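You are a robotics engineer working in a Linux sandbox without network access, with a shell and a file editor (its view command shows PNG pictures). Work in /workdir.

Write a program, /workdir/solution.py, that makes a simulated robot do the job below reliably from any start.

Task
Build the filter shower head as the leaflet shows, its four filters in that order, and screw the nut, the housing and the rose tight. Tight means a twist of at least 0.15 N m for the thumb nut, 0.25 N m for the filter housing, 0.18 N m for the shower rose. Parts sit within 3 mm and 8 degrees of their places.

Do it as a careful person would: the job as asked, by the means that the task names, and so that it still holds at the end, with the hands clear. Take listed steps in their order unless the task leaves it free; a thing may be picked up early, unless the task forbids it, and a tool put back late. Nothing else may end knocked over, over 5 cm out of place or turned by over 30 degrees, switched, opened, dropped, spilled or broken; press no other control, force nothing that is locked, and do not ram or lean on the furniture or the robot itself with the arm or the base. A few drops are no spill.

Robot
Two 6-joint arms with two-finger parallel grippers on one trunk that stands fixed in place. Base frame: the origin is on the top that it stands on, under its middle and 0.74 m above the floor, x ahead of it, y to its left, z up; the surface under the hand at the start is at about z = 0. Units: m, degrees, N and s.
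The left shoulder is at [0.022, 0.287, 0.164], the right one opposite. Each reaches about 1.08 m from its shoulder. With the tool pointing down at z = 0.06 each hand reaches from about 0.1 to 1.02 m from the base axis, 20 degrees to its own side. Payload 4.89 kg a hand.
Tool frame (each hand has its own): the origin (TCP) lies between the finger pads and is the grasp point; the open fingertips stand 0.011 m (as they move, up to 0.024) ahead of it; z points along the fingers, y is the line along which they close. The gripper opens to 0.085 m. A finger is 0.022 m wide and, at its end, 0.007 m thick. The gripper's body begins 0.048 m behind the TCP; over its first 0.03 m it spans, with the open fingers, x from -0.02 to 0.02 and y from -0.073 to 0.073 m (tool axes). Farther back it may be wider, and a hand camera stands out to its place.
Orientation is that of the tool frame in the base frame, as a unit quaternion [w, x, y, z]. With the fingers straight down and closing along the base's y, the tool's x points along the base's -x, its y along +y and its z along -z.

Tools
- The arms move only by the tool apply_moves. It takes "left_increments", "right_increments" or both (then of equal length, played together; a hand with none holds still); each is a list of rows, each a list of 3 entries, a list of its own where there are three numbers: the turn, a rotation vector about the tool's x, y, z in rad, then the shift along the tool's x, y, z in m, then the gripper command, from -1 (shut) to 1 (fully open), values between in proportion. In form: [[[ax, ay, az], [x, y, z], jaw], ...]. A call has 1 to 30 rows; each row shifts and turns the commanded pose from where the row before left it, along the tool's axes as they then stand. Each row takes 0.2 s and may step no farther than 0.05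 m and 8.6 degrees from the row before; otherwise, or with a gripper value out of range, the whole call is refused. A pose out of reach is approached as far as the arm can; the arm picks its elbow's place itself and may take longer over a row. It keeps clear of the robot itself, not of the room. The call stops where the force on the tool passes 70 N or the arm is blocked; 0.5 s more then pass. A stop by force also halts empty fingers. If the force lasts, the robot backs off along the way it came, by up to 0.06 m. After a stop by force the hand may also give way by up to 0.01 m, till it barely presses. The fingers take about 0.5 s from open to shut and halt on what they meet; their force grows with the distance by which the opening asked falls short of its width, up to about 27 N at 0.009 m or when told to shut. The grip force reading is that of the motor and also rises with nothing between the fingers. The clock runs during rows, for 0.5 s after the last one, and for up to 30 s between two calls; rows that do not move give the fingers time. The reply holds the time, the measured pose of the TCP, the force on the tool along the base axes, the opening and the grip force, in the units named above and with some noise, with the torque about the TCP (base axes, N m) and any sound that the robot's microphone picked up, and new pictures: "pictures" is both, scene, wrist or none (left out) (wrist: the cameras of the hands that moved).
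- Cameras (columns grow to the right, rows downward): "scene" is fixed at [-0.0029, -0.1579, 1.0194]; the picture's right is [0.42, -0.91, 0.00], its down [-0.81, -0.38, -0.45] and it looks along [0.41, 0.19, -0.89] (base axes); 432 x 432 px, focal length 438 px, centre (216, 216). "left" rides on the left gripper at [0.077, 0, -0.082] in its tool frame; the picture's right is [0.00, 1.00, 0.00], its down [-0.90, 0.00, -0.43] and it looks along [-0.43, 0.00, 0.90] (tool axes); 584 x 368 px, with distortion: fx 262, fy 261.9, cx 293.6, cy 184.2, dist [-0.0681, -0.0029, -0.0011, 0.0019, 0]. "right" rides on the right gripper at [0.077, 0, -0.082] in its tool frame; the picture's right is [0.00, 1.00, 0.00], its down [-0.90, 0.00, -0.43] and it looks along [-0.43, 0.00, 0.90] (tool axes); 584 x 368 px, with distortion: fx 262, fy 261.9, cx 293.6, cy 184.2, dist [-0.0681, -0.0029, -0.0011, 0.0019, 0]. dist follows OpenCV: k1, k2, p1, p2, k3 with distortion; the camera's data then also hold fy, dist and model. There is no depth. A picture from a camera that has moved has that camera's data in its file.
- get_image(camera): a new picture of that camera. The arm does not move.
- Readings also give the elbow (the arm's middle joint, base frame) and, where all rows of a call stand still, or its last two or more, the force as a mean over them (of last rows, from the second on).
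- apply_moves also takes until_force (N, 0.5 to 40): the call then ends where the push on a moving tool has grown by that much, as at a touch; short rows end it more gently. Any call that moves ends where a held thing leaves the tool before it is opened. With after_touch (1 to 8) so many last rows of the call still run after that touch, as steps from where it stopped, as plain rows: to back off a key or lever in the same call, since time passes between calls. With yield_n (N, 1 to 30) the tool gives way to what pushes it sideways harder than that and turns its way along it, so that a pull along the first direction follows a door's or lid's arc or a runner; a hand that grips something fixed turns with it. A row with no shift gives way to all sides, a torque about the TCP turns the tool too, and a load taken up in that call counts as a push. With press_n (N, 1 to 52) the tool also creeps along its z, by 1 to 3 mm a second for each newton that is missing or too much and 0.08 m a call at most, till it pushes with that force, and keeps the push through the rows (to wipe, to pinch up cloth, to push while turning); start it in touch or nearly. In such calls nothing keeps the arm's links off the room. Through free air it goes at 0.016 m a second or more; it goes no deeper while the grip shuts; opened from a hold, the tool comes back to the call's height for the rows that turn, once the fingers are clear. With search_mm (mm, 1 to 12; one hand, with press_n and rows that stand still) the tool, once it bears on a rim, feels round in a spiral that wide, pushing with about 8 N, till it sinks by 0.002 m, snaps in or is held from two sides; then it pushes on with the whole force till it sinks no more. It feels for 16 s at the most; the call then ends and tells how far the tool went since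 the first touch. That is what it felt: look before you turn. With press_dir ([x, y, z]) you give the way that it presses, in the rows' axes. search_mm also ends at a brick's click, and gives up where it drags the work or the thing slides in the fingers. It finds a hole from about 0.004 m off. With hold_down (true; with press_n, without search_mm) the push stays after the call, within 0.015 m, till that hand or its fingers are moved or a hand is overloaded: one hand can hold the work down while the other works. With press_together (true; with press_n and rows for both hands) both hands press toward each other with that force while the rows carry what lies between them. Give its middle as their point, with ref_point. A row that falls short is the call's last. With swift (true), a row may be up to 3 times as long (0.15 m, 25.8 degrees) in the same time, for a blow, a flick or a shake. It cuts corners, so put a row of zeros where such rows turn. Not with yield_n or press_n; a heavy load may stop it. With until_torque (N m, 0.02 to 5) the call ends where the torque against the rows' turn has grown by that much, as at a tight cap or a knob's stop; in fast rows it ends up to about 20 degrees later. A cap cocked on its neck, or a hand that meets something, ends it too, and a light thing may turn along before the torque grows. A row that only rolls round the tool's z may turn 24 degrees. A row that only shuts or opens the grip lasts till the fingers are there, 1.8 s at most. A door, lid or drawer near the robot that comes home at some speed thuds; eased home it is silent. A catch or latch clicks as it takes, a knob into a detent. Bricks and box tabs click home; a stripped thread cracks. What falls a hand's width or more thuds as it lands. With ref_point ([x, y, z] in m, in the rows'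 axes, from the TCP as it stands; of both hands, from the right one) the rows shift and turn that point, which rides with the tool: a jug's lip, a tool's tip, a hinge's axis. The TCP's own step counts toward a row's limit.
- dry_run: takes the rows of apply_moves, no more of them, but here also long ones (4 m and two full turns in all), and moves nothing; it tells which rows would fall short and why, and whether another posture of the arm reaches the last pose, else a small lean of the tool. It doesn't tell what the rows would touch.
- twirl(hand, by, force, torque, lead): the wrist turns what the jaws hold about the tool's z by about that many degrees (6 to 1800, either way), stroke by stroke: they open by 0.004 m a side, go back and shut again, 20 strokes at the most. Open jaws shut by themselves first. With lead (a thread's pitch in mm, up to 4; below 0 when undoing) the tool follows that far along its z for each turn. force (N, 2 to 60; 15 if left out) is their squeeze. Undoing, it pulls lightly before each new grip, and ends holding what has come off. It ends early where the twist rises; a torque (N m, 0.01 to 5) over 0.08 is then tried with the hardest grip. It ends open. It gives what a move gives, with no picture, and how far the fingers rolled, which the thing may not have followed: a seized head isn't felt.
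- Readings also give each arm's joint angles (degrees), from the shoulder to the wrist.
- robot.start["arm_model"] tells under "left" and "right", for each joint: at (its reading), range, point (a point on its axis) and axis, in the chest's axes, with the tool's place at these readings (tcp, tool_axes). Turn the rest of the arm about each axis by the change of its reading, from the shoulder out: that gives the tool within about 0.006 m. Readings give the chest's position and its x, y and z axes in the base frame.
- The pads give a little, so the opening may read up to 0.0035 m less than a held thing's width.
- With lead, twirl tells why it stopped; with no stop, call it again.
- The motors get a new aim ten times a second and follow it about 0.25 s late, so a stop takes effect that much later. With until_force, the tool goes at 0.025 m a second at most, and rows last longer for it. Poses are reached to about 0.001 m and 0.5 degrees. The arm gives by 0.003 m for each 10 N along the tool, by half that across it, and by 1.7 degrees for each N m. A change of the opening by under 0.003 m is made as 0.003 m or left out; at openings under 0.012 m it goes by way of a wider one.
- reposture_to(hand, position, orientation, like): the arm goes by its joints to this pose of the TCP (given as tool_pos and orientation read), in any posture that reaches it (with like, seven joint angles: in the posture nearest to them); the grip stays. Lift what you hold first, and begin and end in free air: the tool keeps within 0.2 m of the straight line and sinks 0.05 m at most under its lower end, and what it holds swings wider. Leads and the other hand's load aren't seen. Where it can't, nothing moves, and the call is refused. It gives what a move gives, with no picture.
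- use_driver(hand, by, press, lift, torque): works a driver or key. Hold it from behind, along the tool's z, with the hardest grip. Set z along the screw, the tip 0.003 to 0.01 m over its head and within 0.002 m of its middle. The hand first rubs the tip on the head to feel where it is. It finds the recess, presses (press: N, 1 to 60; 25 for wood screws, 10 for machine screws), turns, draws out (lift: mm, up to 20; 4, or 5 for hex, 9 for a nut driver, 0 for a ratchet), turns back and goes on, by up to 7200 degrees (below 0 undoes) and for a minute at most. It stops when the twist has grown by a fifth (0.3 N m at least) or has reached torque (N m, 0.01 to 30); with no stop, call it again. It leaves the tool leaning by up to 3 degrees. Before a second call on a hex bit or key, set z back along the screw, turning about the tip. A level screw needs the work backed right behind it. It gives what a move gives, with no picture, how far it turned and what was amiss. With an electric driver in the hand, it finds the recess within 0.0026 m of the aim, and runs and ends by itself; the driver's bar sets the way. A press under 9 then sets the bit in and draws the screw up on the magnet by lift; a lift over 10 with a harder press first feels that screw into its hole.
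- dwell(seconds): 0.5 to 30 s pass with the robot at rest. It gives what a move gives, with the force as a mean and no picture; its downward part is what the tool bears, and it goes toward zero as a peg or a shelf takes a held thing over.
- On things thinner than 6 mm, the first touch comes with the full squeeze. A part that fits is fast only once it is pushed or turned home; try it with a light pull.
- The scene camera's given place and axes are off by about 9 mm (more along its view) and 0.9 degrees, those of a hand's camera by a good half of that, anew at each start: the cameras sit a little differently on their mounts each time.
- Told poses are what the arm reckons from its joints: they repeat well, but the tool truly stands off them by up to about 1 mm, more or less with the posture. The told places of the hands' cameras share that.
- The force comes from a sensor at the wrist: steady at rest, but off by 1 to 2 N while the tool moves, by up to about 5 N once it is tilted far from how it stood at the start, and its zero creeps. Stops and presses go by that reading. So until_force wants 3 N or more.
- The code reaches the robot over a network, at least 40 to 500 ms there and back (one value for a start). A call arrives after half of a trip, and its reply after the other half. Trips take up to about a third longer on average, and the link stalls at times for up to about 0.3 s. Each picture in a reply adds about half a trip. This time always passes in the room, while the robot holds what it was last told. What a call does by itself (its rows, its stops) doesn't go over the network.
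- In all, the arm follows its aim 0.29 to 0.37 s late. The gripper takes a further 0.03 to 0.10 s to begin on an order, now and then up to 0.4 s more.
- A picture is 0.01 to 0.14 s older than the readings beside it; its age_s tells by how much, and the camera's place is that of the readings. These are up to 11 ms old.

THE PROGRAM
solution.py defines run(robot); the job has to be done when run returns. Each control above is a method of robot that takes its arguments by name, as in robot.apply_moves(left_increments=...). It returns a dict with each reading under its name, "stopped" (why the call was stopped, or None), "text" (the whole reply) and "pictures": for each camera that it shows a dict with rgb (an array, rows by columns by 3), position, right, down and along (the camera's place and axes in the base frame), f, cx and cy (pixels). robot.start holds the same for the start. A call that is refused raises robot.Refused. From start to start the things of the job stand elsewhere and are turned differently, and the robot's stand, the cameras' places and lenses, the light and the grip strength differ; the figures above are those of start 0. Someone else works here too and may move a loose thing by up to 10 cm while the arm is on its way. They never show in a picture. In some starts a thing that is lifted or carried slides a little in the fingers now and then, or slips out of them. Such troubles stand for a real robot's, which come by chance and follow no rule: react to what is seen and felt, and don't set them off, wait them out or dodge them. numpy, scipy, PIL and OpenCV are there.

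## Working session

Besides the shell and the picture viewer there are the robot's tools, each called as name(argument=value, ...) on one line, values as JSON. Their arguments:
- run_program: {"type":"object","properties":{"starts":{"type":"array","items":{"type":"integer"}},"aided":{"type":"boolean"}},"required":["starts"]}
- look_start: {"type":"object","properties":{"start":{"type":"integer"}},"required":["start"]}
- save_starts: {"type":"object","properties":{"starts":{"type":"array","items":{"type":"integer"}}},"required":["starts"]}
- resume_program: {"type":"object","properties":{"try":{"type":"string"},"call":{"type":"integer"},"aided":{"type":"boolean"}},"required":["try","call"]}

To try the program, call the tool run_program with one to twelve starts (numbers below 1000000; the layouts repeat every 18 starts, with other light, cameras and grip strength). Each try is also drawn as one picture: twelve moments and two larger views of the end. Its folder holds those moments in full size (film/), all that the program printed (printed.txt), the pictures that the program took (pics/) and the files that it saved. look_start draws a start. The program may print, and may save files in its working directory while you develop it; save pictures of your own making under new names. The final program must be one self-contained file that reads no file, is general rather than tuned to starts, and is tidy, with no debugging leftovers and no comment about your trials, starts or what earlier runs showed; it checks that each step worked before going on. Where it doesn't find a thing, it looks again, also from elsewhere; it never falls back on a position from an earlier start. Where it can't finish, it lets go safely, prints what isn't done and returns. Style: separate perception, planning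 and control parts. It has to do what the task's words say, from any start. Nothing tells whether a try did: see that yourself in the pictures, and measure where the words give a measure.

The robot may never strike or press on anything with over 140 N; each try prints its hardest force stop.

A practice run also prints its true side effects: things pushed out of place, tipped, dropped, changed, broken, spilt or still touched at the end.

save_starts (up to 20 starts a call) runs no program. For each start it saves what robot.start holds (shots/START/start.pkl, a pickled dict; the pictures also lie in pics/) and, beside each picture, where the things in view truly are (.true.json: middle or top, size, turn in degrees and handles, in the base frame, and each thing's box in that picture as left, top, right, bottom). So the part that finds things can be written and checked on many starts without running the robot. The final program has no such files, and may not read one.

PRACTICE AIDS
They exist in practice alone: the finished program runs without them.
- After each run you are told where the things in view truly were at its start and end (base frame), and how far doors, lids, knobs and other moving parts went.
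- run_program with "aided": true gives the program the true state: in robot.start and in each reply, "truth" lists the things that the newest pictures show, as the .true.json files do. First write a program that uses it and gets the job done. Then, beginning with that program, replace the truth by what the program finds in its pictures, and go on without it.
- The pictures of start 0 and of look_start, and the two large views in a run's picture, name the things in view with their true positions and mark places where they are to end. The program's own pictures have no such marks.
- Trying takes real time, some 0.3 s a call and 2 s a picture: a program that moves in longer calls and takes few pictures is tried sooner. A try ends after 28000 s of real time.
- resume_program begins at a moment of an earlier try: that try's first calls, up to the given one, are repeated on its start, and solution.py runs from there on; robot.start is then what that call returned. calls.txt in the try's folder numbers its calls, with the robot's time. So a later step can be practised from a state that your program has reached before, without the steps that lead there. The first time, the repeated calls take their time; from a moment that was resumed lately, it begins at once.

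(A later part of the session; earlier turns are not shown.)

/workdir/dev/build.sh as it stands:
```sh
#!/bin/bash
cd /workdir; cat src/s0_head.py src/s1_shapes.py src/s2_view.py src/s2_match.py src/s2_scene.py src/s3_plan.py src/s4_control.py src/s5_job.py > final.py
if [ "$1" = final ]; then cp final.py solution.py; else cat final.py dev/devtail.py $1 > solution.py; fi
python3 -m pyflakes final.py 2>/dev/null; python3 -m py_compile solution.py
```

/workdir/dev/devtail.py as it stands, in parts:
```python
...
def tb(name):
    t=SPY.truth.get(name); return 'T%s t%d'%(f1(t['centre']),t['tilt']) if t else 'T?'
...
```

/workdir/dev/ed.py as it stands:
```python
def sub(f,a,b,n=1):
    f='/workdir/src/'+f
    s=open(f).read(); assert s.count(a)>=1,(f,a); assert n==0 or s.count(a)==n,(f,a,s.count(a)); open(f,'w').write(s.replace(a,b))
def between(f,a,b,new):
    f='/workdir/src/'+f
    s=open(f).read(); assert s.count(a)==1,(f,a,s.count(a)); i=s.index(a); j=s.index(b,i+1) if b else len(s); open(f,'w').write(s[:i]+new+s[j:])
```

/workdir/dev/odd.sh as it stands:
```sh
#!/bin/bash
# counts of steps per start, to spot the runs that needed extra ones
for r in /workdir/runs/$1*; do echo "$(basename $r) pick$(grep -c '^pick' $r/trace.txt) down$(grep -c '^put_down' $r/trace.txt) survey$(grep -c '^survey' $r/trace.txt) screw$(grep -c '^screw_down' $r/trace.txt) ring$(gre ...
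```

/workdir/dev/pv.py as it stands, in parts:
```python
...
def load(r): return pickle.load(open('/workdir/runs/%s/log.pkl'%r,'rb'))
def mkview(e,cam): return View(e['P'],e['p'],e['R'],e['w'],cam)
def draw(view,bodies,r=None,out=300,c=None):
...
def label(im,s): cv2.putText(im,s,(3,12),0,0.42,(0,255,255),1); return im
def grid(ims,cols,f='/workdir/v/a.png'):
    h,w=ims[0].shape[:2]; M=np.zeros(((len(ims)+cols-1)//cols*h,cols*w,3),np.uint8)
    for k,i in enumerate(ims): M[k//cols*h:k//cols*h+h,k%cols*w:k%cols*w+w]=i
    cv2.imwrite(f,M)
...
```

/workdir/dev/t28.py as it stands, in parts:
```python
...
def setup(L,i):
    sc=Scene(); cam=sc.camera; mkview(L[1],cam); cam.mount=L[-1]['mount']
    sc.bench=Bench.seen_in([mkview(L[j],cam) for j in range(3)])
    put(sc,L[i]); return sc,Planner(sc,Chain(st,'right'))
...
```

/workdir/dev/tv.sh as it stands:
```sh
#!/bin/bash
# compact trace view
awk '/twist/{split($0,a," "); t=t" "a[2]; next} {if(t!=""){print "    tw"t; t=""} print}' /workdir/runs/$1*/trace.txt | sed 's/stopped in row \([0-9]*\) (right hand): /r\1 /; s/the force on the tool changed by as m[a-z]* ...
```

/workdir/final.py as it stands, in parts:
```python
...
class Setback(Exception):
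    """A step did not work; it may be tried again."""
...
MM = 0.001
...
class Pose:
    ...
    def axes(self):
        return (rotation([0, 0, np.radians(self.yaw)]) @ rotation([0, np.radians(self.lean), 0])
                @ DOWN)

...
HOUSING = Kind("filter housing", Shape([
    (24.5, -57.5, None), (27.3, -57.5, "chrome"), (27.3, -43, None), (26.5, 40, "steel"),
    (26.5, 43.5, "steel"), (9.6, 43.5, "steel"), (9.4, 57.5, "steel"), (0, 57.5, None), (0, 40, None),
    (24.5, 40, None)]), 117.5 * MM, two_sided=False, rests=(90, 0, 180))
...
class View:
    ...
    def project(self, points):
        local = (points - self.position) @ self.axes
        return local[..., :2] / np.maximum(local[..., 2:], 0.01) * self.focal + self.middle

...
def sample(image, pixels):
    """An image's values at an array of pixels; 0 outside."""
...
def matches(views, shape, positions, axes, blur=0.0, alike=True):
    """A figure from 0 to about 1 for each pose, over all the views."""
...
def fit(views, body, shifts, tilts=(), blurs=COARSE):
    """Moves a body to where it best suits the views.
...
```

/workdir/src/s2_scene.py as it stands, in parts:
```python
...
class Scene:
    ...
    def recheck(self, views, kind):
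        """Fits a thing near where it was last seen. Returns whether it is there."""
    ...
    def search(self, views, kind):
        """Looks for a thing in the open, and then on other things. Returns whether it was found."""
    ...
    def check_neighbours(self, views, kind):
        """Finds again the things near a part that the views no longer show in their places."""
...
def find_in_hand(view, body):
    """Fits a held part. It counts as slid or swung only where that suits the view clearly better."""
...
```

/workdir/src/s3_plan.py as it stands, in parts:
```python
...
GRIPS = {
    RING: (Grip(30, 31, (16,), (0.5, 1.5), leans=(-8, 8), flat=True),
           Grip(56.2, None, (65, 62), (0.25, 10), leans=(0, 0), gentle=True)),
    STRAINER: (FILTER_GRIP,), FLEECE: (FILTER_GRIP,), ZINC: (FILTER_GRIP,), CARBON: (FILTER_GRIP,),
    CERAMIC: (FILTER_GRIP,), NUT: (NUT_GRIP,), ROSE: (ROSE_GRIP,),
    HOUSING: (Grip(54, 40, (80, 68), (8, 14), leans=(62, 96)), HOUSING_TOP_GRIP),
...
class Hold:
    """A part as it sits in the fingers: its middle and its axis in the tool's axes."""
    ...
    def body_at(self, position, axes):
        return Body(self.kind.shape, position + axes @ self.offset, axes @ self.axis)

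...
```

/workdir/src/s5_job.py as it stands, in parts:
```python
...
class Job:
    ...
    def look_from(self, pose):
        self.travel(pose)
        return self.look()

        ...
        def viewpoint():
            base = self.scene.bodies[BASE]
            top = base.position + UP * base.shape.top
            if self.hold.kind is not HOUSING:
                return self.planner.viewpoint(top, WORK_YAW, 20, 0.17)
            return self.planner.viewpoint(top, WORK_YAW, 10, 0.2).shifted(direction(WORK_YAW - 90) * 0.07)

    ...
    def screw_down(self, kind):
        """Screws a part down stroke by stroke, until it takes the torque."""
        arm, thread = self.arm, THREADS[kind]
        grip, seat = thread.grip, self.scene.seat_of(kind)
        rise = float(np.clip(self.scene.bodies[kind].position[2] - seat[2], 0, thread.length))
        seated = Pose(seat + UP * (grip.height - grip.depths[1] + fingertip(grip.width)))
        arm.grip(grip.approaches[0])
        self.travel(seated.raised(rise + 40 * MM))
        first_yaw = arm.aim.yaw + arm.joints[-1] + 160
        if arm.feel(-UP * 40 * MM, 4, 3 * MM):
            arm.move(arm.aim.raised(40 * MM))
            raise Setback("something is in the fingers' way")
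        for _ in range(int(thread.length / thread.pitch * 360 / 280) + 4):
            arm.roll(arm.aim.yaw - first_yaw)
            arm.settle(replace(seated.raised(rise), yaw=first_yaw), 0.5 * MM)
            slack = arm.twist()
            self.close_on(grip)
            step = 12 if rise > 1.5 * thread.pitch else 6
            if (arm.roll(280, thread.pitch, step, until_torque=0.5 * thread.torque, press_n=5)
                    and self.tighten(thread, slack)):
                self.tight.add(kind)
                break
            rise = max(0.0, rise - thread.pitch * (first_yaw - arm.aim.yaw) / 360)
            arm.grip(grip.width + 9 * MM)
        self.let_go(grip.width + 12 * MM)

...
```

```bash
cd /workdir && cat > /tmp/e.py <<'EOF'
exec(open('/workdir/dev/ed.py').read())
between('s5_job.py','''        scene, planner = self.scene, self.planner
        failed = self.failed_grasps''','''            self.failed_grasps = [*failed, grasp]''','''        scene, planner, failed = self.scene, self.planner, self.failed_grasps

        def overview(yaw):
            return self.look_from(planner.viewpoint(scene.bodies[kind].position, yaw, 15, 0.24))

        views = [overview(-45)]
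        for _ in range(5):
            if not scene.recheck(views[-1:], kind):
                scene.false_leads.append((kind, scene.bodies[kind].position))
                if not scene.search(views[-1:], kind):
                    raise Setback("it is not where it was")
            scene.recheck(views[-2:], kind)
            scene.check_neighbours(views[-1:], kind)
            grasp = planner.grasp(kind, failed)
            if not grasp and len(views) == 1:
                views.append(overview(45))
                continue
            if not grasp:
                scene.false_leads.append((kind, scene.bodies[kind].position))
                raise Setback("the hand has no room to take it")
''')
EOF
python3 /tmp/e.py; for s in 306 309 320 321 322; do echo == $s; grep -E "twist|tighten|screw_down|SOUND" runs/044_start$s/trace.txt | awk '/screw_down/{printf "\n%s: ",$4} /twist/ && NF==2{printf "%s ",$2} /tighten/{printf "[%s %s] ",$2,$4} /SOUND/{printf "<%s> ",$0}' | cut -c1-330; echo; done
```

```text
== 306

thumb: 0.15 0.15 0.14 0.24 0.31 0.30 0.34 [True 0.02] 
filter: 0.80 [True 0.00] 
shower: 0.28 0.38 0.47 [True 0.00] 

== 309

thumb: 0.25 0.27 0.34 0.33 [True 0.04] 
filter: 0.76 [True 0.03] 
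shower: 0.29 0.38 0.49 [True 0.05] 

== 320

thumb: 0.07 0.14 0.17 0.21 0.16 0.23 0.26 0.28 0.40 [True -0.01] 
filter: 0.18 0.38 0.59 [True 0.00] 
shower: 0.20 0.33 0.37 [True -0.01] 

== 321

thumb: 0.05 0.02 0.03 0.02 0.03 0.03 0.03 [False 0.00] 0.09 0.09 0.11 0.09 0.14 0.09 0.14 0.17 0.18 0.18 0.26 0.22 0.35 0.33 [True 0.01] 
filter: 0.57 [True 0.03] 
shower: 0.24 0.35 0.47 [True 0.02] 

== 322
<    SOUND#109 heard: thud> 
thumb: 0.02 0.03 0.03 0.04 0.04 0.04 0.04 [False 0.00] 0.07 0.08 0.06 0.09 0.09 0.10 0.08 0.17 0.21 0.13 0.11 0.14 0.12 0.14 0.13 0.17 0.19 0.18 [False 0.01] 0.46 [True 0.01] 
filter: 0.50 [True 0.02] 
shower: 0.28 0.39 0.49 [True 0.02] 
```

```bash
cd /workdir && dev/tv.sh 044_start321 200 | awk '/approach.*washer/{p=1} p' | head -70; grep -n -B12 -A3 "left the" runs/044_start322/trace.txt | cut -c1-200 | head -40
```

```text
approach #446 t932 washer
  approach L63 [293.3 -274.8 23.0] t0 m0.78 T[295.0 -275.0 23.0] t0 grip0 yaw-11 lean0 open44 depth9.0
pick #451 t943 washer
  hold L64 [0.4 -0.1 13.8] lean-0.1 side0.0 m0.30 T[-1.7 0.1 14.0] t0 w31.3 g6.2
put_on #473 t974
  hold L65 [-1.6 -0.1 13.8] lean-0.1 side0.0 m0.36 T[-1.1 0.3 11.6] t0 w30.8 g6.1
  base [323.0 -60.7 12.0] t0 m0.34 T[325.0 -61.0 88.0] t0
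    stop#481 {'until_force': 3} r10 touch [321.4 -59.6 200.0] [0.9, 0.7, -0.4] [-0.13, 0.02, 0.02]
  lower True below entry 2.8 over seat 11.2 [ 0.9  0.7 -0.4]
  inspect L66 [325.5 -65.4 176.7] t37 m0.64 T[324.0 -61.0 183.0] t25 base [323.8 -61.8 12.0] t0 m0.35 T[325.0 -61.0 88.0] t0
press_washer #486 t997
    stop#489 {'until_force': 8} r13 touch [323.8 -62.5 211.6] [1.2, -0.7, 0.2] [0.0, 0.1, 0.04]
  inspect L67 [324.3 -62.3 181.1] t18 m0.46 T[324.0 -61.0 183.0] t19 base [324.4 -61.9 12.0] t0 m0.35 T[325.0 -61.0 88.0] t0
approach #493 t1014 washer
  approach L72 [323.4 -60.5 183.1] t22 m0.54 T[324.0 -61.0 183.0] t19 grip0 yaw13 lean-10 open44 depth7.0
pick #507 t1037 washer
  hold L73 [1.3 0.5 16.6] lean12.2 side-0.0 m0.29 T[-0.6 0.4 16.2] t20 w32.1 g8.0
put_on #519 t1056
  hold L74 [1.8 -0.1 16.6] lean12.2 side-0.0 m0.51 T[-0.4 0.3 16.9] t10 w32.1 g7.7
  base [323.3 -60.7 12.0] t0 m0.38 T[325.0 -61.0 88.0] t0
  lower True below entry 5.8 over seat 8.2 [-0.7  1.7 -0.9]
  inspect L75 [325.5 -64.2 170.7] t13 m0.30 T[325.0 -61.0 175.0] t0 base [323.9 -62.2 12.0] t0 m0.36 T[325.0 -61.0 88.0] t0
press_washer #532 t1078
  inspect L76 [324.5 -61.9 173.3] t0 m0.27 T[325.0 -61.0 175.0] t0 base [324.3 -61.9 12.0] t0 m0.35 T[325.0 -61.0 88.0] t0
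approach #539 t1096 shower rose
  approach L78 [424.5 -285.1 33.0] t0 m0.40 T[426.0 -285.0 33.0] t0 grip0 yaw-11 lean0 open75 depth19.0
pick #544 t1107 shower rose
  hold L79 [0.2 0.3 12.6] lean0.1 side0.0 m0.21 T[-0.7 0.0 12.4] t0 w57.5 g23.6
put_on #555 t1125
  hold L80 [0.0 -0.2 12.6] lean0.1 side0.0 m0.20 T[-1.3 0.4 12.9] t0 w57.5 g23.5
  base [323.3 -60.7 12.0] t0 m0.39 T[325.0 -61.0 88.0] t0
    stop#561 {'until_force': 3} r11 touch [323.3 -60.5 215.9] [-2.2, -1.1, -0.2] [-0.08, -0.02, 0.02]
  lower True below entry 4.7 over seat 5.3 [-2.2 -1.1 -0.2]
  inspect L81 [323.3 -59.9 204.5] t0 m0.48 T[324.0 -61.0 203.0] t0 base [323.1 -59.7 12.0] t0 m0.42 T[324.0 -61.0 88.0] t0
screw_down #566 t1145 shower rose
    tw 0.010 -0.020 0.000 0.020
    stop#598 {'until_torque': 0.09, 'press_n': 5} r13 torque [324.0 -60.3 211.5] [-0.4, -0.6, 0.2] [0.03, -0.02, -0.11]
    tw 0.24 0.35 0.47
  tighten True slack 0.02
  inspect L82 [322.8 -59.2 199.3] t0 m0.47 T[324.0 -60.0 198.0] t0 base [322.2 -59.0 12.0] t0 m0.39 T[324.0 -60.0 88.0] t0
34-pick #71 t201 strainer
35-  hold L19 [0.9 1.1 20.6] lean-0.1 side0.0 m0.48 T[1.6 -0.1 20.6] t0 w39.1 g24.5
36-put_on #80 t222
37-  hold L20 [1.5 1.1 20.6] lean-0.1 side-0.0 m0.41 T[1.3 -0.7 20.3] t0 w39.1 g24.1
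38-  base [325.1 -58.9 12.0] t0 m0.58 T[325.0 -60.0 88.0] t0
39-  lower True below entry 70.3 over seat 13.7 [ 0.5 -0.3  0.1]
40-  inspect L21 [325.4 -59.0 83.9] t0 m0.27 T[325.0 -60.0 84.0] t0 base [325.7 -60.1 12.0] t0 m0.35 T[325.0 -60.0 88.0] t0
41-approach #94 t258 fleece filter
42-  approach L23 [372.2 218.3 20.0] t0 m0.74 T[372.0 217.0 20.0] t0 grip0 yaw-11 lean0 open52 depth6.5
43-pick #99 t270 fleece filter
44-  hold L24 [0.0 1.2 17.4] lean-0.1 side0.0 m0.47 T[0.1 -0.4 17.0] t0 w40.0 g24.7
45-put_on #108 t290
46:    stop#109 {} stopped in row 8 (right hand): the held thing left the tool; the comma [371.6 218.0 227.5] [0.3, 0.0, -0.2] [0.01, 0.04, 0.0] {'heard': 'thud'}
47-    SOUND#109 heard: thud
48:  !! put_on #109 it left the fingers
49-survey #109 t293 fleece filter
50-  inspect L28 None T[373.0 218.0 20.0] t0 base [325.5 -60.3 12.0] t0 m0.34 T[325.0 -60.0 88.0] t0
51-  found [373.0 218.6 20.0] t0 m0.72 T[373.0 218.0 20.0] t0
```

```bash
cd /workdir && sed -i 's/step = 12 if rise > 1.5 \* thread.pitch else 6/step = 12 if rise > 1.5 * thread.pitch else 4/' src/s5_job.py && dev/build.sh && ls shots | tr '\n' ' ' && cat > dev/t39.py <<'EOF'
exec(open('/workdir/dev/t28.py').read().split("if __name__")[0])
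R=[r for r in sorted(os.listdir('/workdir/runs')) if r[:3] in ('035','040','041','044') and os.path.exists('/workdir/runs/%s/log.pkl'%r)]
ims=[]
for r in R:
    L=load(r); sc,pl=setup(L,0); b=sc.bench
    ys=np.linspace(b.leaflet_span[1],b.leaflet_span[0],420); zs=np.linspace(0.26,0.0,260)
    Y,Z=np.meshgrid(ys,zs); P=np.dstack([b.leaflet_foot+0.68*Z,Y,Z])
    acc=0;w=0
    for j in range(10):
        v=mkview(L[j],sc.camera); px=v.project(P); front=((P-v.position)@v.axes[:,2]>0.02); m=sample(v.clear,px)*front*(1e-3 if j>2 else 1)
        acc=acc+sample(v.rgb,px)*m[...,None]; w=w+m
    im=(acc/np.maximum(w,1e-6)[...,None]).astype(np.uint8)[:,:,::-1].copy(); ims.append(label(im,r))
print(len(ims)); grid(ims[:24],4)
EOF
python3 dev/t39.py
```

```text
0 1 10 11 12 13 14 15 16 17 2 3 4 5 6 7 8 9 24
```

View /workdir/v/a.png

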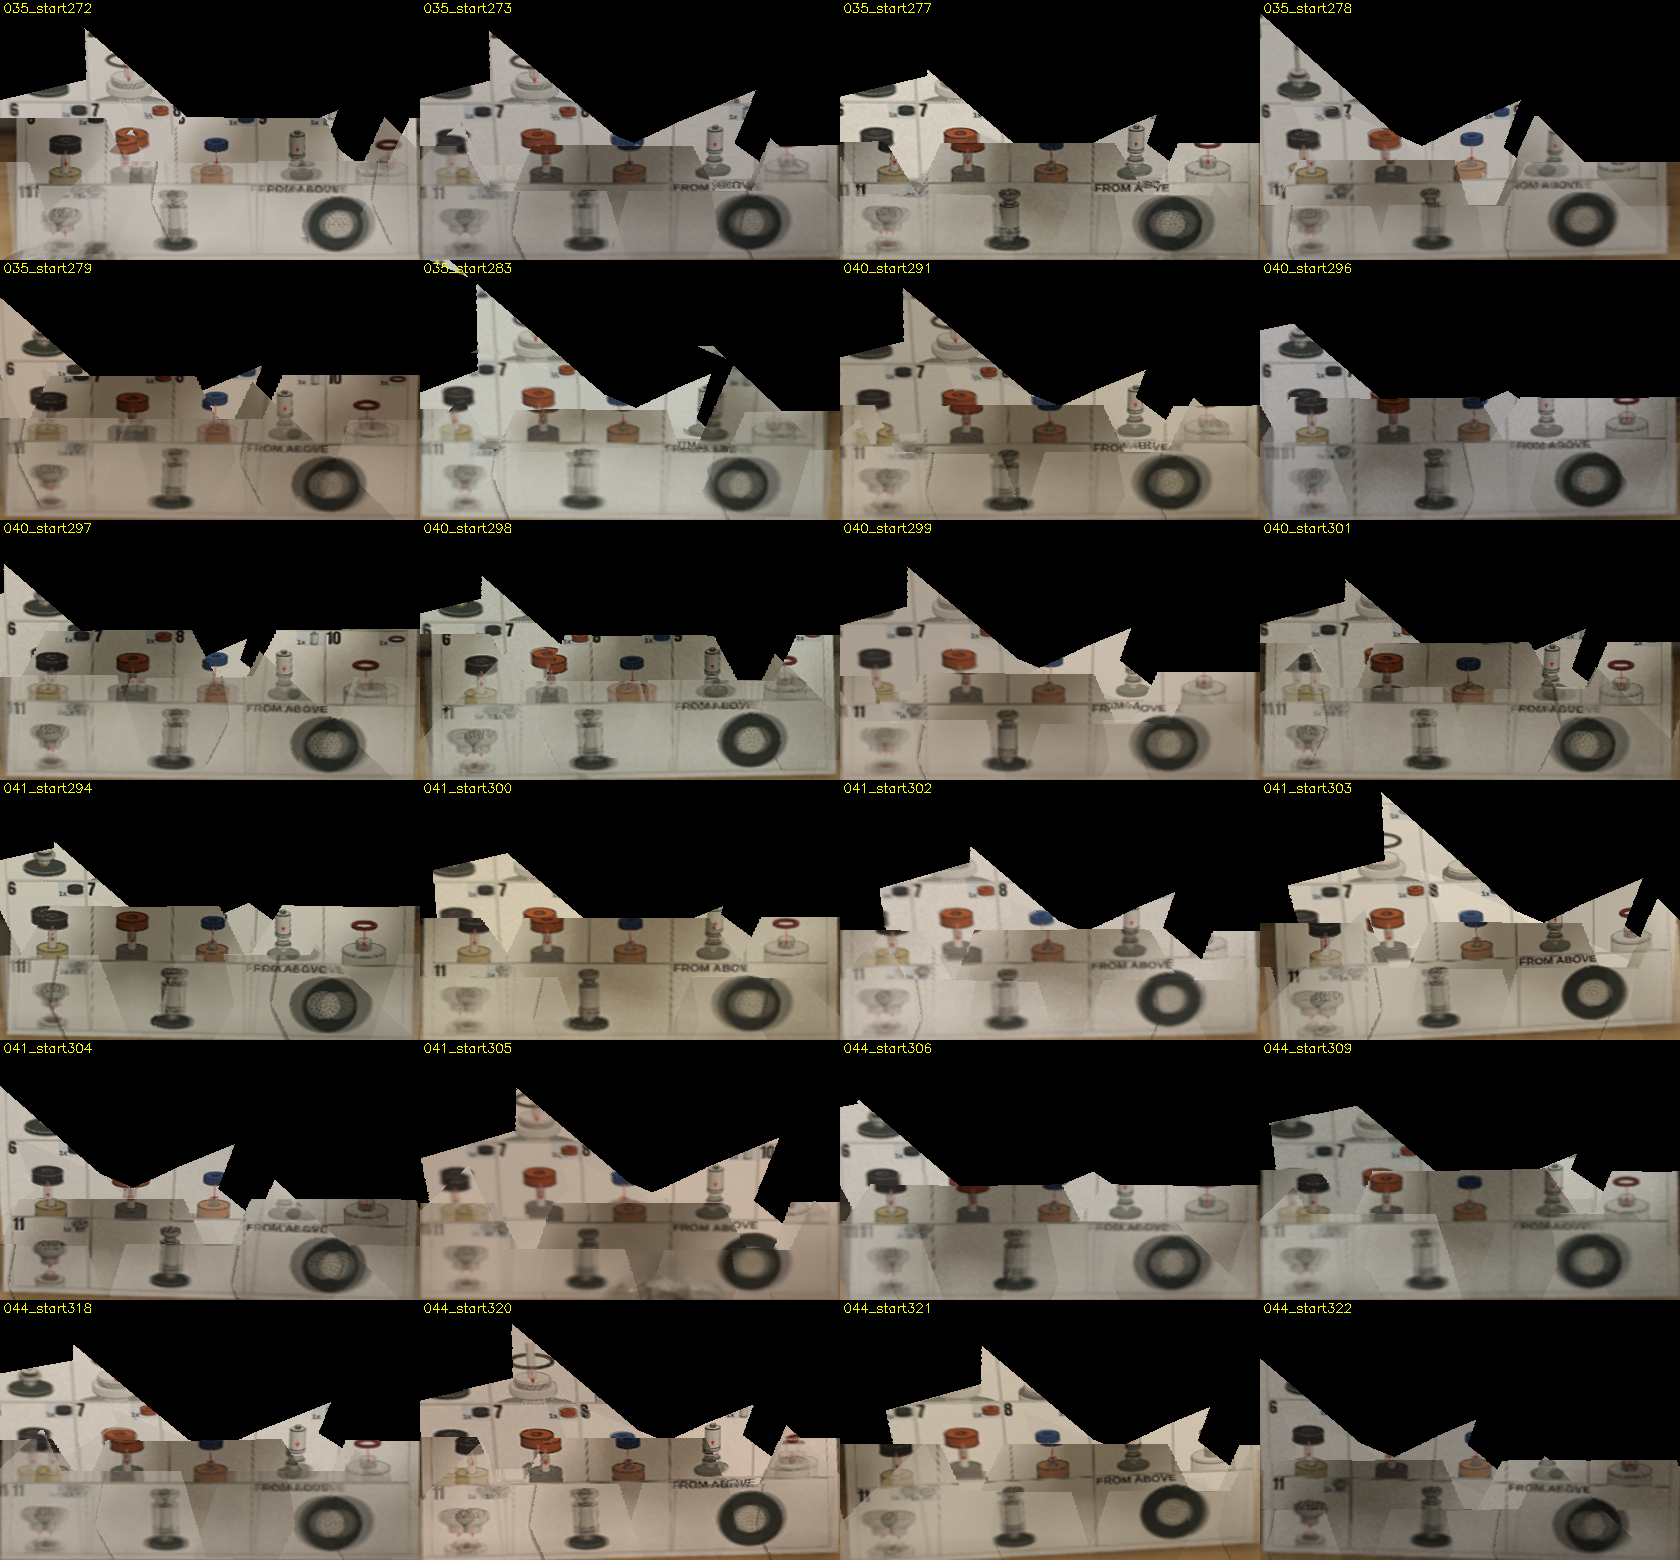

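run_program(starts=[336,338,325,326,328,329,330,331], aided=true)

```text
start 336: the program ran to its end; ended at 1070 s after 535 calls; force stops 0; side effects: none; picture: runs/045_start336/film.png
truly, at the start (base frame, m): sealing ring middle [0.295, 0.08, 0.023], turned -90.0 degrees; strainer middle [0.504, -0.138, 0.016], turned -13.0 degrees; fleece filter middle [0.487, 0.232, 0.02], turned 154.0 degrees; zinc filter middle [0.441, -0.021, 0.02], turned -20.0 degrees; carbon filter middle [0.315, 0.182, 0.02], turned 12.0 degrees; ceramic filter middle [0.399, 0.181, 0.02], turned -105.0 degrees; washer middle [0.295, -0.275, 0.023], turned -90.0 degrees; thumb nut middle [0.337, -0.196, 0.018], turned -126.0 degrees; filter housing middle [0.459, -0.223, 0.039], turned -98.0 degrees; shower rose middle [0.494, -0.349, 0.033], turned -26.0 degrees; shower head leaflet middle [0.64, -0.06, 0.133], turned -90.0 degrees
truly, at the end (base frame, m): sealing ring middle [0.325, -0.058, 0.07], turned -109.0 degrees; strainer middle [0.325, -0.059, 0.084], turned -51.0 degrees; fleece filter middle [0.325, -0.058, 0.096], turned 130.0 degrees; zinc filter middle [0.325, -0.058, 0.112], turned -48.0 degrees; carbon filter middle [0.325, -0.059, 0.128], turned -26.0 degrees; ceramic filter middle [0.326, -0.058, 0.144], turned -121.0 degrees; washer middle [0.325, -0.058, 0.175], turned -112.0 degrees; thumb nut middle [0.325, -0.058, 0.157], turned -167.0 degrees; filter housing middle [0.325, -0.058, 0.129], turned -44.0 degrees; shower rose middle [0.325, -0.058, 0.198], turned -57.0 degrees; filter base middle [0.325, -0.058, 0.088], turned -92.0 degrees; shower parts board middle [0.375, -0.06, 0.012], turned -90.0 degrees; shower head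 leaflet middle [0.64, -0.06, 0.133], turned -90.0 degrees
The shower head is built and tight.
calls 535 pics 69 t1070 cpu56

start 338: the program ran to its end; ended at 1152 s after 500 calls; force stops 0; side effects: none; picture: runs/045_start338/film.png
truly, at the start (base frame, m): sealing ring middle [0.295, 0.08, 0.023], turned -90.0 degrees; strainer middle [0.479, -0.077, 0.016], turned -81.0 degrees; fleece filter middle [0.314, 0.183, 0.02], turned 43.0 degrees; zinc filter middle [0.414, 0.089, 0.02], turned -57.0 degrees; carbon filter middle [0.447, 0.259, 0.02], turned 156.0 degrees; ceramic filter middle [0.444, 0.166, 0.02], turned -52.0 degrees; washer middle [0.295, -0.275, 0.023], turned -90.0 degrees; thumb nut middle [0.328, -0.385, 0.018], turned -80.0 degrees; filter housing middle [0.441, -0.251, 0.039], turned -156.0 degrees; shower rose middle [0.357, -0.308, 0.033], turned 82.0 degrees; shower head leaflet middle [0.629, -0.028, 0.133], turned -88.0 degrees
truly, at the end (base frame, m): sealing ring middle [0.327, -0.06, 0.07], turned -108.0 degrees; strainer middle [0.327, -0.06, 0.084], turned -104.0 degrees; fleece filter middle [0.327, -0.059, 0.096], turned 21.0 degrees; zinc filter middle [0.327, -0.06, 0.112], turned -77.0 degrees; carbon filter middle [0.326, -0.059, 0.128], turned -72.0 degrees; ceramic filter middle [0.326, -0.059, 0.144], turned 152.0 degrees; washer middle [0.327, -0.059, 0.175], turned -111.0 degrees; filter housing middle [0.327, -0.059, 0.129], turned -44.0 degrees; shower rose middle [0.327, -0.059, 0.198], turned 52.0 degrees; filter base middle [0.327, -0.059, 0.088], turned -91.0 degrees; shower parts board middle [0.376, -0.06, 0.012], turned -90.0 degrees; shower head leaflet middle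 [0.629, -0.028, 0.133], turned -88.0 degrees
The shower head is built and tight.
calls 500 pics 65 t1152 cpu39

start 325: the program ran to its end; ended at 1175 s after 568 calls; force stops 0; side effects: none; picture: runs/045_start325/film.png
truly, at the start (base frame, m): sealing ring middle [0.295, 0.08, 0.023], turned -90.0 degrees; strainer middle [0.427, -0.002, 0.016], turned -172.0 degrees; fleece filter middle [0.293, 0.153, 0.02], turned -8.0 degrees; zinc filter middle [0.501, 0.097, 0.02], turned 12.0 degrees; carbon filter middle [0.356, 0.235, 0.02], turned 125.0 degrees; ceramic filter middle [0.445, 0.25, 0.02], turned 66.0 degrees; washer middle [0.295, -0.275, 0.023], turned -90.0 degrees; thumb nut middle [0.464, -0.301, 0.018], turned -12.0 degrees; filter housing middle [0.388, 0.08, 0.039], turned 124.0 degrees; shower rose middle [0.321, -0.185, 0.033], turned 7.0 degrees; shower head leaflet middle [0.64, 0.029, 0.133], turned -90.0 degrees; shower parts board middle [0.375, -0.06, 0.012], turned -90.0 degrees; filter base middle [0.325, -0.06, 0.088], turned -90.0 degrees
truly, at the end (base frame, m): sealing ring middle [0.323, -0.06, 0.07], turned -108.0 degrees; strainer middle [0.323, -0.059, 0.084], turned -147.0 degrees; fleece filter middle [0.324, -0.059, 0.096], turned -96.0 degrees; zinc filter middle [0.324, -0.06, 0.112], turned 151.0 degrees; carbon filter middle [0.324, -0.06, 0.128], turned 36.0 degrees; ceramic filter middle [0.324, -0.06, 0.144], turned 16.0 degrees; washer middle [0.324, -0.06, 0.175], turned -109.0 degrees; filter housing middle [0.324, -0.06, 0.129], turned -105.0 degrees; shower rose middle [0.324, -0.06, 0.198], turned -21.0 degrees; filter base middle [0.324, -0.06, 0.088], turned -91.0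 degrees; shower parts board middle [0.375, -0.06, 0.012], turned -90.0 degrees; shower head leaflet middle [0.64, 0.029, 0.133], turned -90.0 degrees
fleece filter: the fingers did not close on it
The shower head is built and tight.
calls 568 pics 72 t1174 cpu49

start 326: the program ran to its end; ended at 1072 s after 539 calls; force stops 0; side effects: none; picture: runs/045_start326/film.png
truly, at the start (base frame, m): sealing ring middle [0.245, 0.13, 0.023], turned -90.0 degrees; strainer middle [0.354, 0.109, 0.016], turned -19.0 degrees; fleece filter middle [0.261, 0.214, 0.02], turned -61.0 degrees; zinc filter middle [0.378, 0.012, 0.02], turned 10.0 degrees; carbon filter middle [0.39, 0.219, 0.02], turned -21.0 degrees; ceramic filter middle [0.417, 0.309, 0.02], turned -161.0 degrees; washer middle [0.245, -0.225, 0.023], turned -90.0 degrees; thumb nut middle [0.277, -0.133, 0.018], turned -77.0 degrees; filter housing middle [0.434, 0.111, 0.039], turned -152.0 degrees; shower rose middle [0.437, -0.235, 0.033], turned -4.0 degrees; shower head leaflet middle [0.593, 0.009, 0.133], turned -90.0 degrees; shower parts board middle [0.325, -0.01, 0.012], turned -90.0 degrees; filter base middle [0.275, -0.01, 0.088], turned -90.0 degrees
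truly, at the end (base frame, m): sealing ring middle [0.277, -0.016, 0.07], turned -121.0 degrees; strainer middle [0.278, -0.016, 0.084], turned -51.0 degrees; fleece filter middle [0.278, -0.016, 0.096], turned -90.0 degrees; zinc filter middle [0.278, -0.015, 0.112], turned -89.0 degrees; carbon filter middle [0.278, -0.015, 0.128], turned -54.0 degrees; ceramic filter middle [0.278, -0.015, 0.144], turned 176.0 degrees; washer middle [0.277, -0.016, 0.175], turned -110.0 degrees; thumb nut middle [0.278, -0.016, 0.157], turned -160.0 degrees; filter housing middle [0.278, -0.016, 0.129], turned -65.0 degrees; shower rose middle [0.278, -0.016, 0.198], turned -32.0 degrees; filter base middle [0.278, -0.016, 0.088], turned -102.0 degrees; shower head leaflet middle [0.593, 0.009, 0.133], turned -90.0 degrees; shower parts board middle [0.325, -0.01, 0.012], turned -90.0 degrees
thumb nut: the fingers did not close on it
The shower head is built and tight.
calls 539 pics 72 t1072 cpu51

start 328: the program ran to its end; ended at 1090 s after 539 calls; force stops 0; side effects: none; picture: runs/045_start328/film.png
truly, at the start (base frame, m): sealing ring middle [0.295, 0.08, 0.023], turned -90.0 degrees; strainer middle [0.443, 0.002, 0.016], turned -117.0 degrees; fleece filter middle [0.381, 0.272, 0.02], turned 29.0 degrees; zinc filter middle [0.415, 0.089, 0.02], turned -113.0 degrees; carbon filter middle [0.449, 0.238, 0.02], turned -139.0 degrees; ceramic filter middle [0.362, 0.201, 0.02], turned 110.0 degrees; washer middle [0.295, -0.275, 0.023], turned -90.0 degrees; thumb nut middle [0.324, -0.149, 0.018], turned -90.0 degrees; filter housing middle [0.446, -0.131, 0.039], turned 47.0 degrees; shower rose middle [0.433, -0.323, 0.033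], turned -77.0 degrees; shower head leaflet middle [0.643, -0.004, 0.133], turned -90.0 degrees; filter base middle [0.325, -0.06, 0.088], turned -90.0 degrees; shower parts board middle [0.375, -0.06, 0.012], turned -90.0 degrees
truly, at the end (base frame, m): sealing ring middle [0.324, -0.066, 0.07], turned -111.0 degrees; strainer middle [0.324, -0.066, 0.084], turned -138.0 degrees; fleece filter middle [0.324, -0.066, 0.096], turned 8.0 degrees; zinc filter middle [0.325, -0.066, 0.112], turned -178.0 degrees; carbon filter middle [0.325, -0.066, 0.128], turned -164.0 degrees; ceramic filter middle [0.325, -0.066, 0.144], turned 85.0 degrees; washer middle [0.325, -0.066, 0.175], turned -110.0 degrees; thumb nut middle [0.325, -0.066, 0.157], turned 171.0 degrees; filter housing middle [0.325, -0.066, 0.129], turned -106.0 degrees; shower rose middle [0.325, -0.066, 0.198], turned -106.0 degrees; filter base middle [0.325, -0.066, 0.088], turned -92.0 degrees; shower parts board middle [0.375, -0.061, 0.012], turned -90.0 degrees; shower head leaflet middle [0.643, -0.004, 0.133], turned -90.0 degrees
zinc filter: the fingers did not close on it
The shower head is built and tight.
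calls 539 pics 71 t1090 cpu50

start 329: the program ran to its end; ended at 1472 s after 631 calls; force stops 0; side effects: none; picture: runs/045_start329/film.png
truly, at the start (base frame, m): sealing ring middle [0.295, 0.08, 0.023], turned -90.0 degrees; strainer middle [0.384, 0.063, 0.016], turned -63.0 degrees; fleece filter middle [0.432, 0.226, 0.02], turned -122.0 degrees; zinc filter middle [0.493, 0.026, 0.02], turned 162.0 degrees; carbon filter middle [0.364, 0.217, 0.02], turned -114.0 degrees; ceramic filter middle [0.498, 0.194, 0.02], turned -84.0 degrees; washer middle [0.295, -0.275, 0.023], turned -90.0 degrees; thumb nut middle [0.318, -0.329, 0.018], turned 49.0 degrees; filter housing middle [0.434, -0.255, 0.039], turned -37.0 degrees; shower rose middle [0.435, -0.336, 0.033], turned 171.0 degrees; shower head leaflet middle [0.651, -0.073, 0.133], turned -89.0 degrees; filter base middle [0.325, -0.06, 0.088], turned -90.0 degrees; shower parts board middle [0.375, -0.06, 0.012], turned -90.0 degrees
truly, at the end (base frame, m): sealing ring middle [0.328, -0.064, 0.07], turned -112.0 degrees; strainer middle [0.328, -0.064, 0.084], turned -133.0 degrees; fleece filter middle [0.328, -0.064, 0.096], turned -142.0 degrees; zinc filter middle [0.328, -0.064, 0.112], turned 126.0 degrees; carbon filter middle [0.329, -0.064, 0.128], turned -145.0 degrees; ceramic filter middle [0.328, -0.064, 0.144], turned -118.0 degrees; washer middle [0.328, -0.064, 0.175], turned -115.0 degrees; filter housing middle [0.328, -0.064, 0.129], turned -42.0 degrees; shower rose middle [0.328, -0.064, 0.198], turned 149.0 degrees; filter base middle [0.328, -0.064, 0.088], turned -93.0 degrees; shower parts board middle [0.376, -0.061, 0.012],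 turned -90.0 degrees; shower head leaflet middle [0.651, -0.073, 0.133], turned -89.0 degrees
strainer: the fingers did not close on it
zinc filter: it left the fingers
The shower head is built and tight.
calls 631 pics 86 t1472 cpu73

start 330: the program ran to its end; ended at 1142 s after 540 calls; force stops 0; side effects: none; picture: runs/045_start330/film.png
truly, at the start (base frame, m): sealing ring middle [0.295, 0.08, 0.023], turned -90.0 degrees; strainer middle [0.352, -0.163, 0.016], turned 65.0 degrees; fleece filter middle [0.457, 0.231, 0.02], turned -15.0 degrees; zinc filter middle [0.442, -0.077, 0.02], turned 131.0 degrees; carbon filter middle [0.358, 0.238, 0.02], turned -37.0 degrees; ceramic filter middle [0.46, 0.165, 0.02], turned -90.0 degrees; washer middle [0.295, -0.275, 0.023], turned -90.0 degrees; thumb nut middle [0.295, -0.195, 0.018], turned -90.0 degrees; filter housing middle [0.389, -0.248, 0.039], turned -2.0 degrees; shower rose middle [0.378, -0.381, 0.033], turned 62.0 degrees; shower head leaflet middle [0.625, -0.101, 0.133], turned -91.0 degrees; shower parts board middle [0.375, -0.06, 0.012], turned -90.0 degrees; filter base middle [0.325, -0.06, 0.088], turned -90.0 degrees
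truly, at the end (base frame, m): sealing ring middle [0.325, -0.066, 0.07], turned -115.0 degrees; strainer middle [0.326, -0.067, 0.084], turned -28.0 degrees; fleece filter middle [0.325, -0.067, 0.096], turned -24.0 degrees; zinc filter middle [0.325, -0.067, 0.112], turned 58.0 degrees; carbon filter middle [0.326, -0.067, 0.128], turned -177.0 degrees; ceramic filter middle [0.326, -0.067, 0.144], turned 158.0 degrees; washer middle [0.325, -0.068, 0.175], turned -111.0 degrees; thumb nut middle [0.325, -0.067, 0.157], turned -121.0 degrees; filter housing middle [0.325, -0.067, 0.129], turned -60.0 degrees; shower rose middle [0.325, -0.067, 0.198], turned 32.0 degrees; filter base middle [0.325, -0.067, 0.088], turned -97.0 degrees; shower head leaflet middle [0.625, -0.101, 0.133], turned -91.0 degrees; shower parts board middle [0.374, -0.061, 0.012], turned -90.0 degrees
The shower head is built and tight.
calls 540 pics 69 t1142 cpu52

start 331: the program ran to its end; ended at 1222 s after 580 calls; force stops 0; side effects: none; picture: runs/045_start331/film.png
truly, at the start (base frame, m): sealing ring middle [0.295, 0.08, 0.023], turned -90.0 degrees; strainer middle [0.442, -0.076, 0.016], turned -78.0 degrees; fleece filter middle [0.36, 0.2, 0.02], turned -123.0 degrees; zinc filter middle [0.48, 0.137, 0.02], turned 50.0 degrees; carbon filter middle [0.295, 0.175, 0.02], turned -90.0 degrees; ceramic filter middle [0.471, 0.234, 0.02], turned 99.0 degrees; washer middle [0.295, -0.275, 0.023], turned -90.0 degrees; thumb nut middle [0.324, -0.367, 0.018], turned 22.0 degrees; filter housing middle [0.47, -0.176, 0.039], turned -174.0 degrees; shower rose middle [0.374, -0.293, 0.033], turned 29.0 degrees; shower head leaflet middle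 [0.64, -0.06, 0.133], turned -90.0 degrees; filter base middle [0.325, -0.06, 0.088], turned -90.0 degrees; shower parts board middle [0.375, -0.06, 0.012], turned -90.0 degrees
truly, at the end (base frame, m): sealing ring middle [0.323, -0.061, 0.07], turned -110.0 degrees; strainer middle [0.324, -0.061, 0.084], turned -78.0 degrees; fleece filter middle [0.324, -0.062, 0.096], turned -144.0 degrees; zinc filter middle [0.323, -0.062, 0.112], turned 27.0 degrees; carbon filter middle [0.324, -0.062, 0.128], turned -110.0 degrees; ceramic filter middle [0.324, -0.061, 0.144], turned 81.0 degrees; washer middle [0.324, -0.061, 0.175], turned -109.0 degrees; filter housing middle [0.324, -0.062, 0.129], turned -63.0 degrees; shower rose middle [0.324, -0.062, 0.198], turned 1.0 degrees; filter base middle [0.324, -0.062, 0.088], turned -91.0 degrees; shower parts board middle [0.375, -0.06, 0.012], turned -90.0 degrees; shower head leaflet middle [0.64, -0.06, 0.133], turned -90.0 degrees
filter housing: it does not go onto the base
The shower head is built and tight.
calls 580 pics 76 t1222 cpu55
```

```bash
cd /workdir && dev/odd.sh 045; for s in 325 326 328 329; do echo == $s; grep -n -B6 -A3 "did not close" runs/045_start$s/trace.txt | cut -c1-210; done
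```

```text
045_start325 pick12 down1 survey1 screw3 ring0 press0 search1  | fleece filter: the fingers did not close on it;The shower head is built and tight.;
045_start326 pick12 down1 survey1 screw3 ring0 press0 search0  | thumb nut: the fingers did not close on it;The shower head is built and tight.;
045_start328 pick12 down1 survey1 screw3 ring0 press0 search0  | zinc filter: the fingers did not close on it;The shower head is built and tight.;
045_start329 pick16 down4 survey2 screw3 ring0 press0 search2  | strainer: the fingers did not close on it;zinc filter: it left the fingers;The shower head is built and tight.;
045_start330 pick11 down1 survey0 screw3 ring0 press0 search1  | The shower head is built and tight.;
045_start331 pick12 down2 survey1 screw3 ring0 press0 search3  | filter housing: it does not go onto the base;The shower head is built and tight.;
045_start336 pick12 down2 survey0 screw3 ring0 press1 search0  | The shower head is built and tight.;
045_start338 pick11 down1 survey0 screw3 ring0 press0 search0  | The shower head is built and tight.;
== 325
40-    stop#99 {'press_n': 5, 'search_mm': 3} stopped in row 2 (right hand): it sank and bears again, or is held fro [323.8 -60.5 116.1] [0.6, -0.7, 0.0] [0.08, 0.01, -0.01] {'the right tool went since the firs
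41-  lower True below entry 72.8 over seat 11.2 [ 0.6 -0.7  0. ]
42-  inspect L22 [324.4 -59.5 82.2] t0 m0.33 T[324.0 -60.0 84.0] t0 base [324.6 -60.6 12.0] t0 m0.47 T[325.0 -60.0 88.0] t0
43-approach #104 t243 fleece filter
44-  approach L24 [292.5 153.4 20.0] t0 m0.71 T[293.0 153.0 20.0] t0 grip0 yaw-34 lean0 open52 depth6.5
45-pick #109 t252 fleece filter
46:  !! pick #117 the fingers did not close on it
47-survey #117 t266 fleece filter
48-  inspect L28 None T[380.0 162.0 20.0] t0 base [324.4 -61.0 12.0] t0 m0.44 T[325.0 -60.0 88.0] t0
49-  found [379.9 162.9 20.0] t0 m0.59 T[380.0 162.0 20.0] t0
== 326
73-  base [276.1 -11.4 12.0] t0 m0.54 T[275.0 -10.0 88.0] t0
74-  lower True below entry 27.2 over seat 0.8 [ 0.5 -0.7  0.2]
75-  inspect L42 [276.5 -11.9 143.8] t0 m0.49 T[275.0 -11.0 144.0] t0 base [276.0 -13.1 12.0] t0 m0.45 T[275.0 -10.0 88.0] t0
76-approach #220 t428 thumb nut
77-  approach L44 [278.1 -134.2 17.5] t0 m0.72 T[277.0 -133.0 18.0] t0 grip0 yaw-11 lean0 open42 depth3.0
78-pick #225 t437 thumb nut
79:  !! pick #233 the fingers did not close on it
80-survey #233 t449 thumb nut
81-  inspect L48 None T[304.0 -200.0 18.0] t0 base [276.1 -13.1 12.0] t0 m0.45 T[275.0 -10.0 88.0] t0
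82-  found [304.6 -201.3 17.5] t0 m0.61 T[304.0 -200.0 18.0] t0
== 328
47-  base [324.3 -61.2 12.0] t0 m0.56 T[325.0 -60.0 88.0] t0
48-  lower True below entry 70.4 over seat 5.6 [ 2.8 -1.5  1.5]
49-  inspect L26 [325.0 -62.3 94.3] t0 m0.31 T[325.0 -60.0 96.0] t0 base [325.0 -62.6 12.0] t0 m0.52 T[325.0 -60.0 88.0] t0
50-approach #127 t272 zinc filter
51-  approach L28 [414.8 87.7 20.0] t0 m0.63 T[415.0 89.0 20.0] t0 grip0 yaw-11 lean0 open52 depth6.5
52-pick #133 t282 zinc filter
53:  !! pick #144 the fingers did not close on it
54-survey #144 t299 zinc filter
55-  inspect L32 None T[449.0 147.0 20.0] t0 base [324.9 -62.6 12.0] t0 m0.43 T[325.0 -60.0 88.0] t0
56-  found [448.7 145.1 20.0] t0 m0.42 T[449.0 147.0 20.0] t0
== 329
41-  base [325.8 -60.0 12.0] t0 m0.63 T[325.0 -60.0 88.0] t0
42-  lower True below entry 70.2 over seat 25.8 [-0.3  0.4 -0.2]
43-  inspect L24 [324.8 -59.2 70.0] t0 m0.62 T[325.0 -60.0 70.0] t0 base [326.3 -60.7 12.0] t0 m0.45 T[325.0 -60.0 88.0] t0
44-approach #141 t336 strainer
45-  approach L26 [384.7 63.1 16.0] t0 m0.64 T[384.0 63.0 16.0] t0 grip0 yaw-11 lean0 open52 depth2.5
46-pick #146 t348 strainer
47:  !! pick #155 the fingers did not close on it
48-survey #155 t368 strainer
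49-  inspect L30 None T[427.0 13.0 16.0] t0 base [326.0 -61.1 12.0] t0 m0.43 T[325.0 -60.0 88.0] t0
50-  found [427.5 13.3 16.0] t0 m0.61 T[427.0 13.0 16.0] t0
```

```bash
cd /workdir && dev/tv.sh 045_start331 230 | awk '/approach.*housing/{p=1} /approach.*washer/{p=0} p' | head -70
```

```text
approach #333 t677 filter housing
  approach L50 [468.6 -181.6 39.3] t90 m0.35 T[470.0 -181.0 39.0] t90 grip0 yaw173 lean0 open80 depth14.0
pick #339 t692 filter housing
  hold L51 [0.4 0.6 7.4] lean89.8 side0.0 m0.27 T[1.1 -0.0 7.6] t90 w53.2 g20.9
put_on #349 t709
  hold L52 [-0.6 -1.6 21.5] lean89.8 side0.0 m0.23 T[1.6 -0.3 10.7] t93 w53.2 g21.1
  base [323.6 -60.7 12.0] t0 m0.48 T[325.0 -61.0 88.0] t0
    stop#355 {'until_force': 3} r11 touch [334.3 -79.4 220.2] [-1.5, 1.7, -4.9] [0.86, 0.18, -0.04]
    stop#356 {'press_n': 5, 'search_mm': 3}  [299.7 -7.7 220.1] [-1.7, 1.3, -6.3] [0.85, 0.14, -0.08]
  lower False below entry 2.0 over seat 90.0 [-1.7  1.3 -6.3]
  hold L53 [-0.7 -1.6 21.5] lean89.8 side0.0 m0.23 T[1.6 -0.0 11.3] t92 w53.2 g21.2
  base [323.5 -60.9 12.0] t0 m0.48 T[325.0 -61.0 88.0] t0
    stop#365 {'until_force': 3} r9 touch [334.3 -80.3 220.2] [-2.2, 1.8, -4.5] [0.83, 0.16, -0.1]
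    stop#366 {'press_n': 5, 'search_mm': 3}  [300.5 -7.0 220.1] [-1.7, 1.5, -5.8] [0.79, 0.12, -0.07]
  lower False below entry 2.2 over seat 89.8 [-1.7  1.5 -5.8]
  hold L54 [-0.7 -1.5 21.5] lean89.8 side-0.0 m0.23 T[1.4 0.2 10.8] t93 w53.2 g20.7
  base [323.5 -60.8 12.0] t0 m0.48 T[325.0 -61.0 88.0] t0
    stop#375 {'until_force': 3} r9 touch [334.4 -80.0 220.2] [-1.7, 1.6, -4.8] [0.85, 0.16, -0.04]
    stop#376 {'press_n': 5, 'search_mm': 3}  [300.3 -7.4 219.7] [-1.5, 1.6, -5.7] [0.77, 0.12, -0.03]
  lower False below entry 2.6 over seat 89.4 [-1.5  1.6 -5.7]
  !! put_on #377 it does not go onto the base
put_down #377 t806
survey #382 t820 filter housing
  inspect L58 None T[409.0 71.0 39.0] t90 base [323.9 -62.3 12.0] t0 m0.41 T[325.0 -61.0 88.0] t0
  found [408.4 70.8 39.3] t90 m0.32 T[409.0 71.0 39.0] t90
approach #392 t848 filter housing
  approach L60 [408.2 71.3 39.3] t90 m0.31 T[409.0 71.0 39.0] t90 grip0 yaw60 lean0 open80 depth14.0
pick #397 t859 filter housing
  hold L61 [0.9 0.5 7.8] lean89.6 side0.0 m0.17 T[0.2 0.4 8.8] t90 w53.2 g20.6
put_on #408 t876
  hold L62 [0.8 -0.3 7.8] lean89.6 side0.0 m0.28 T[-0.2 -0.0 8.4] t90 w53.2 g20.6
  base [323.6 -60.8 12.0] t0 m0.49 T[325.0 -61.0 88.0] t0
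    stop#415 {'until_force': 5} r4 touch [328.0 -68.4 135.5] [0.1, 1.1, -5.7] [0.89, 0.32, -0.12]
  lower True below entry 85.2 over seat 6.8 [ 0.1  1.1 -5.7]
  inspect L63 [324.4 -62.1 134.8] t0 m0.45 T[325.0 -61.0 135.0] t0 base [323.8 -62.6 12.0] t0 m0.40 T[325.0 -61.0 88.0] t0
screw_down #420 t910 filter housing
    tw -0.030 -0.030 -0.020 -0.040
    stop#459 {'until_torque': 0.125, 'press_n': 5} r3 torque [324.8 -62.6 169.2] [-0.7, 0.8, 0.0] [0.01, -0.16, -0.68]
    tw 0.46
  tighten True slack -0.04
  inspect L64 [324.9 -64.4 127.9] t0 m0.45 T[324.0 -62.0 129.0] t0 base [323.4 -63.7 12.0] t0 m0.41 T[324.0 -62.0 88.0] t0
```

```bash
cd /workdir && cat > dev/t40.py <<'EOF'
exec(open('/workdir/dev/t28.py').read().split("if __name__")[0])
r='045_start331'; L=load(r); sc,pl=setup(L,0); ims=[]
for i in (52,53):
    e=L[i]; v=mkview(e,sc.camera); t=e['truth']['filter housing']; print(t)
    h=Hold(HOUSING,GRIPS[HOUSING][0],*L[52]['hold'][1:]); b=h.body_at(e['p'],e['R'])
    f=find_in_hand(v,b); tb=replace(b,position=np.array(t['centre']))
    s,c,a=v.tool_axes.T; sw=np.cross(c,b.axis)
    g=fit([v],tb,v.tool_axes.T*MM,[sw*0.05,c*0.02])
    for n,x in (('exp',b),('found',f),('near truth',g)):
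        m=matches([v],x.shape,x.position[None],x.axis[None])[0]
        print(n,(x.position-e['p'])@e['R']*1000,x.axis@e['R'],m)
        ims.append(label(draw(v,[x],out=450,c=tb.position,r=0.075),'%s %.2f'%(n,m)))
grid(ims,3)
EOF
python3 dev/t40.py
```

```text
{'name': 'filter housing', 'centre': [0.324, -0.144, 0.269], 'size': [0.054, 0.054, 0.115], 'yaw': 73.0, 'tilt': 93, 'foot_top_z': [0.235, 0.303]}
exp [0.37 0.64 7.4 ] [ 1.  0. -0.] 0.0263832351506748
found [-0.56 -1.61 21.46] [ 1.  0. -0.] 0.23549706266783665
near truth [ 1.96 -0.16 10.83] [1.   0.   0.05] 0.23193367354020966
{'name': 'filter housing', 'centre': [0.323, -0.141, 0.267], 'size': [0.054, 0.054, 0.115], 'yaw': 71.0, 'tilt': 92, 'foot_top_z': [0.233, 0.301]}
exp [0.37 0.64 7.4 ] [ 1.  0. -0.] 0.029316993962526624
found [-0.69 -1.6  21.63] [ 1.  0. -0.] 0.23040691840230423
near truth [ 1.84 -0.21 11.1 ] [1.   0.   0.05] 0.23182452438558726
```

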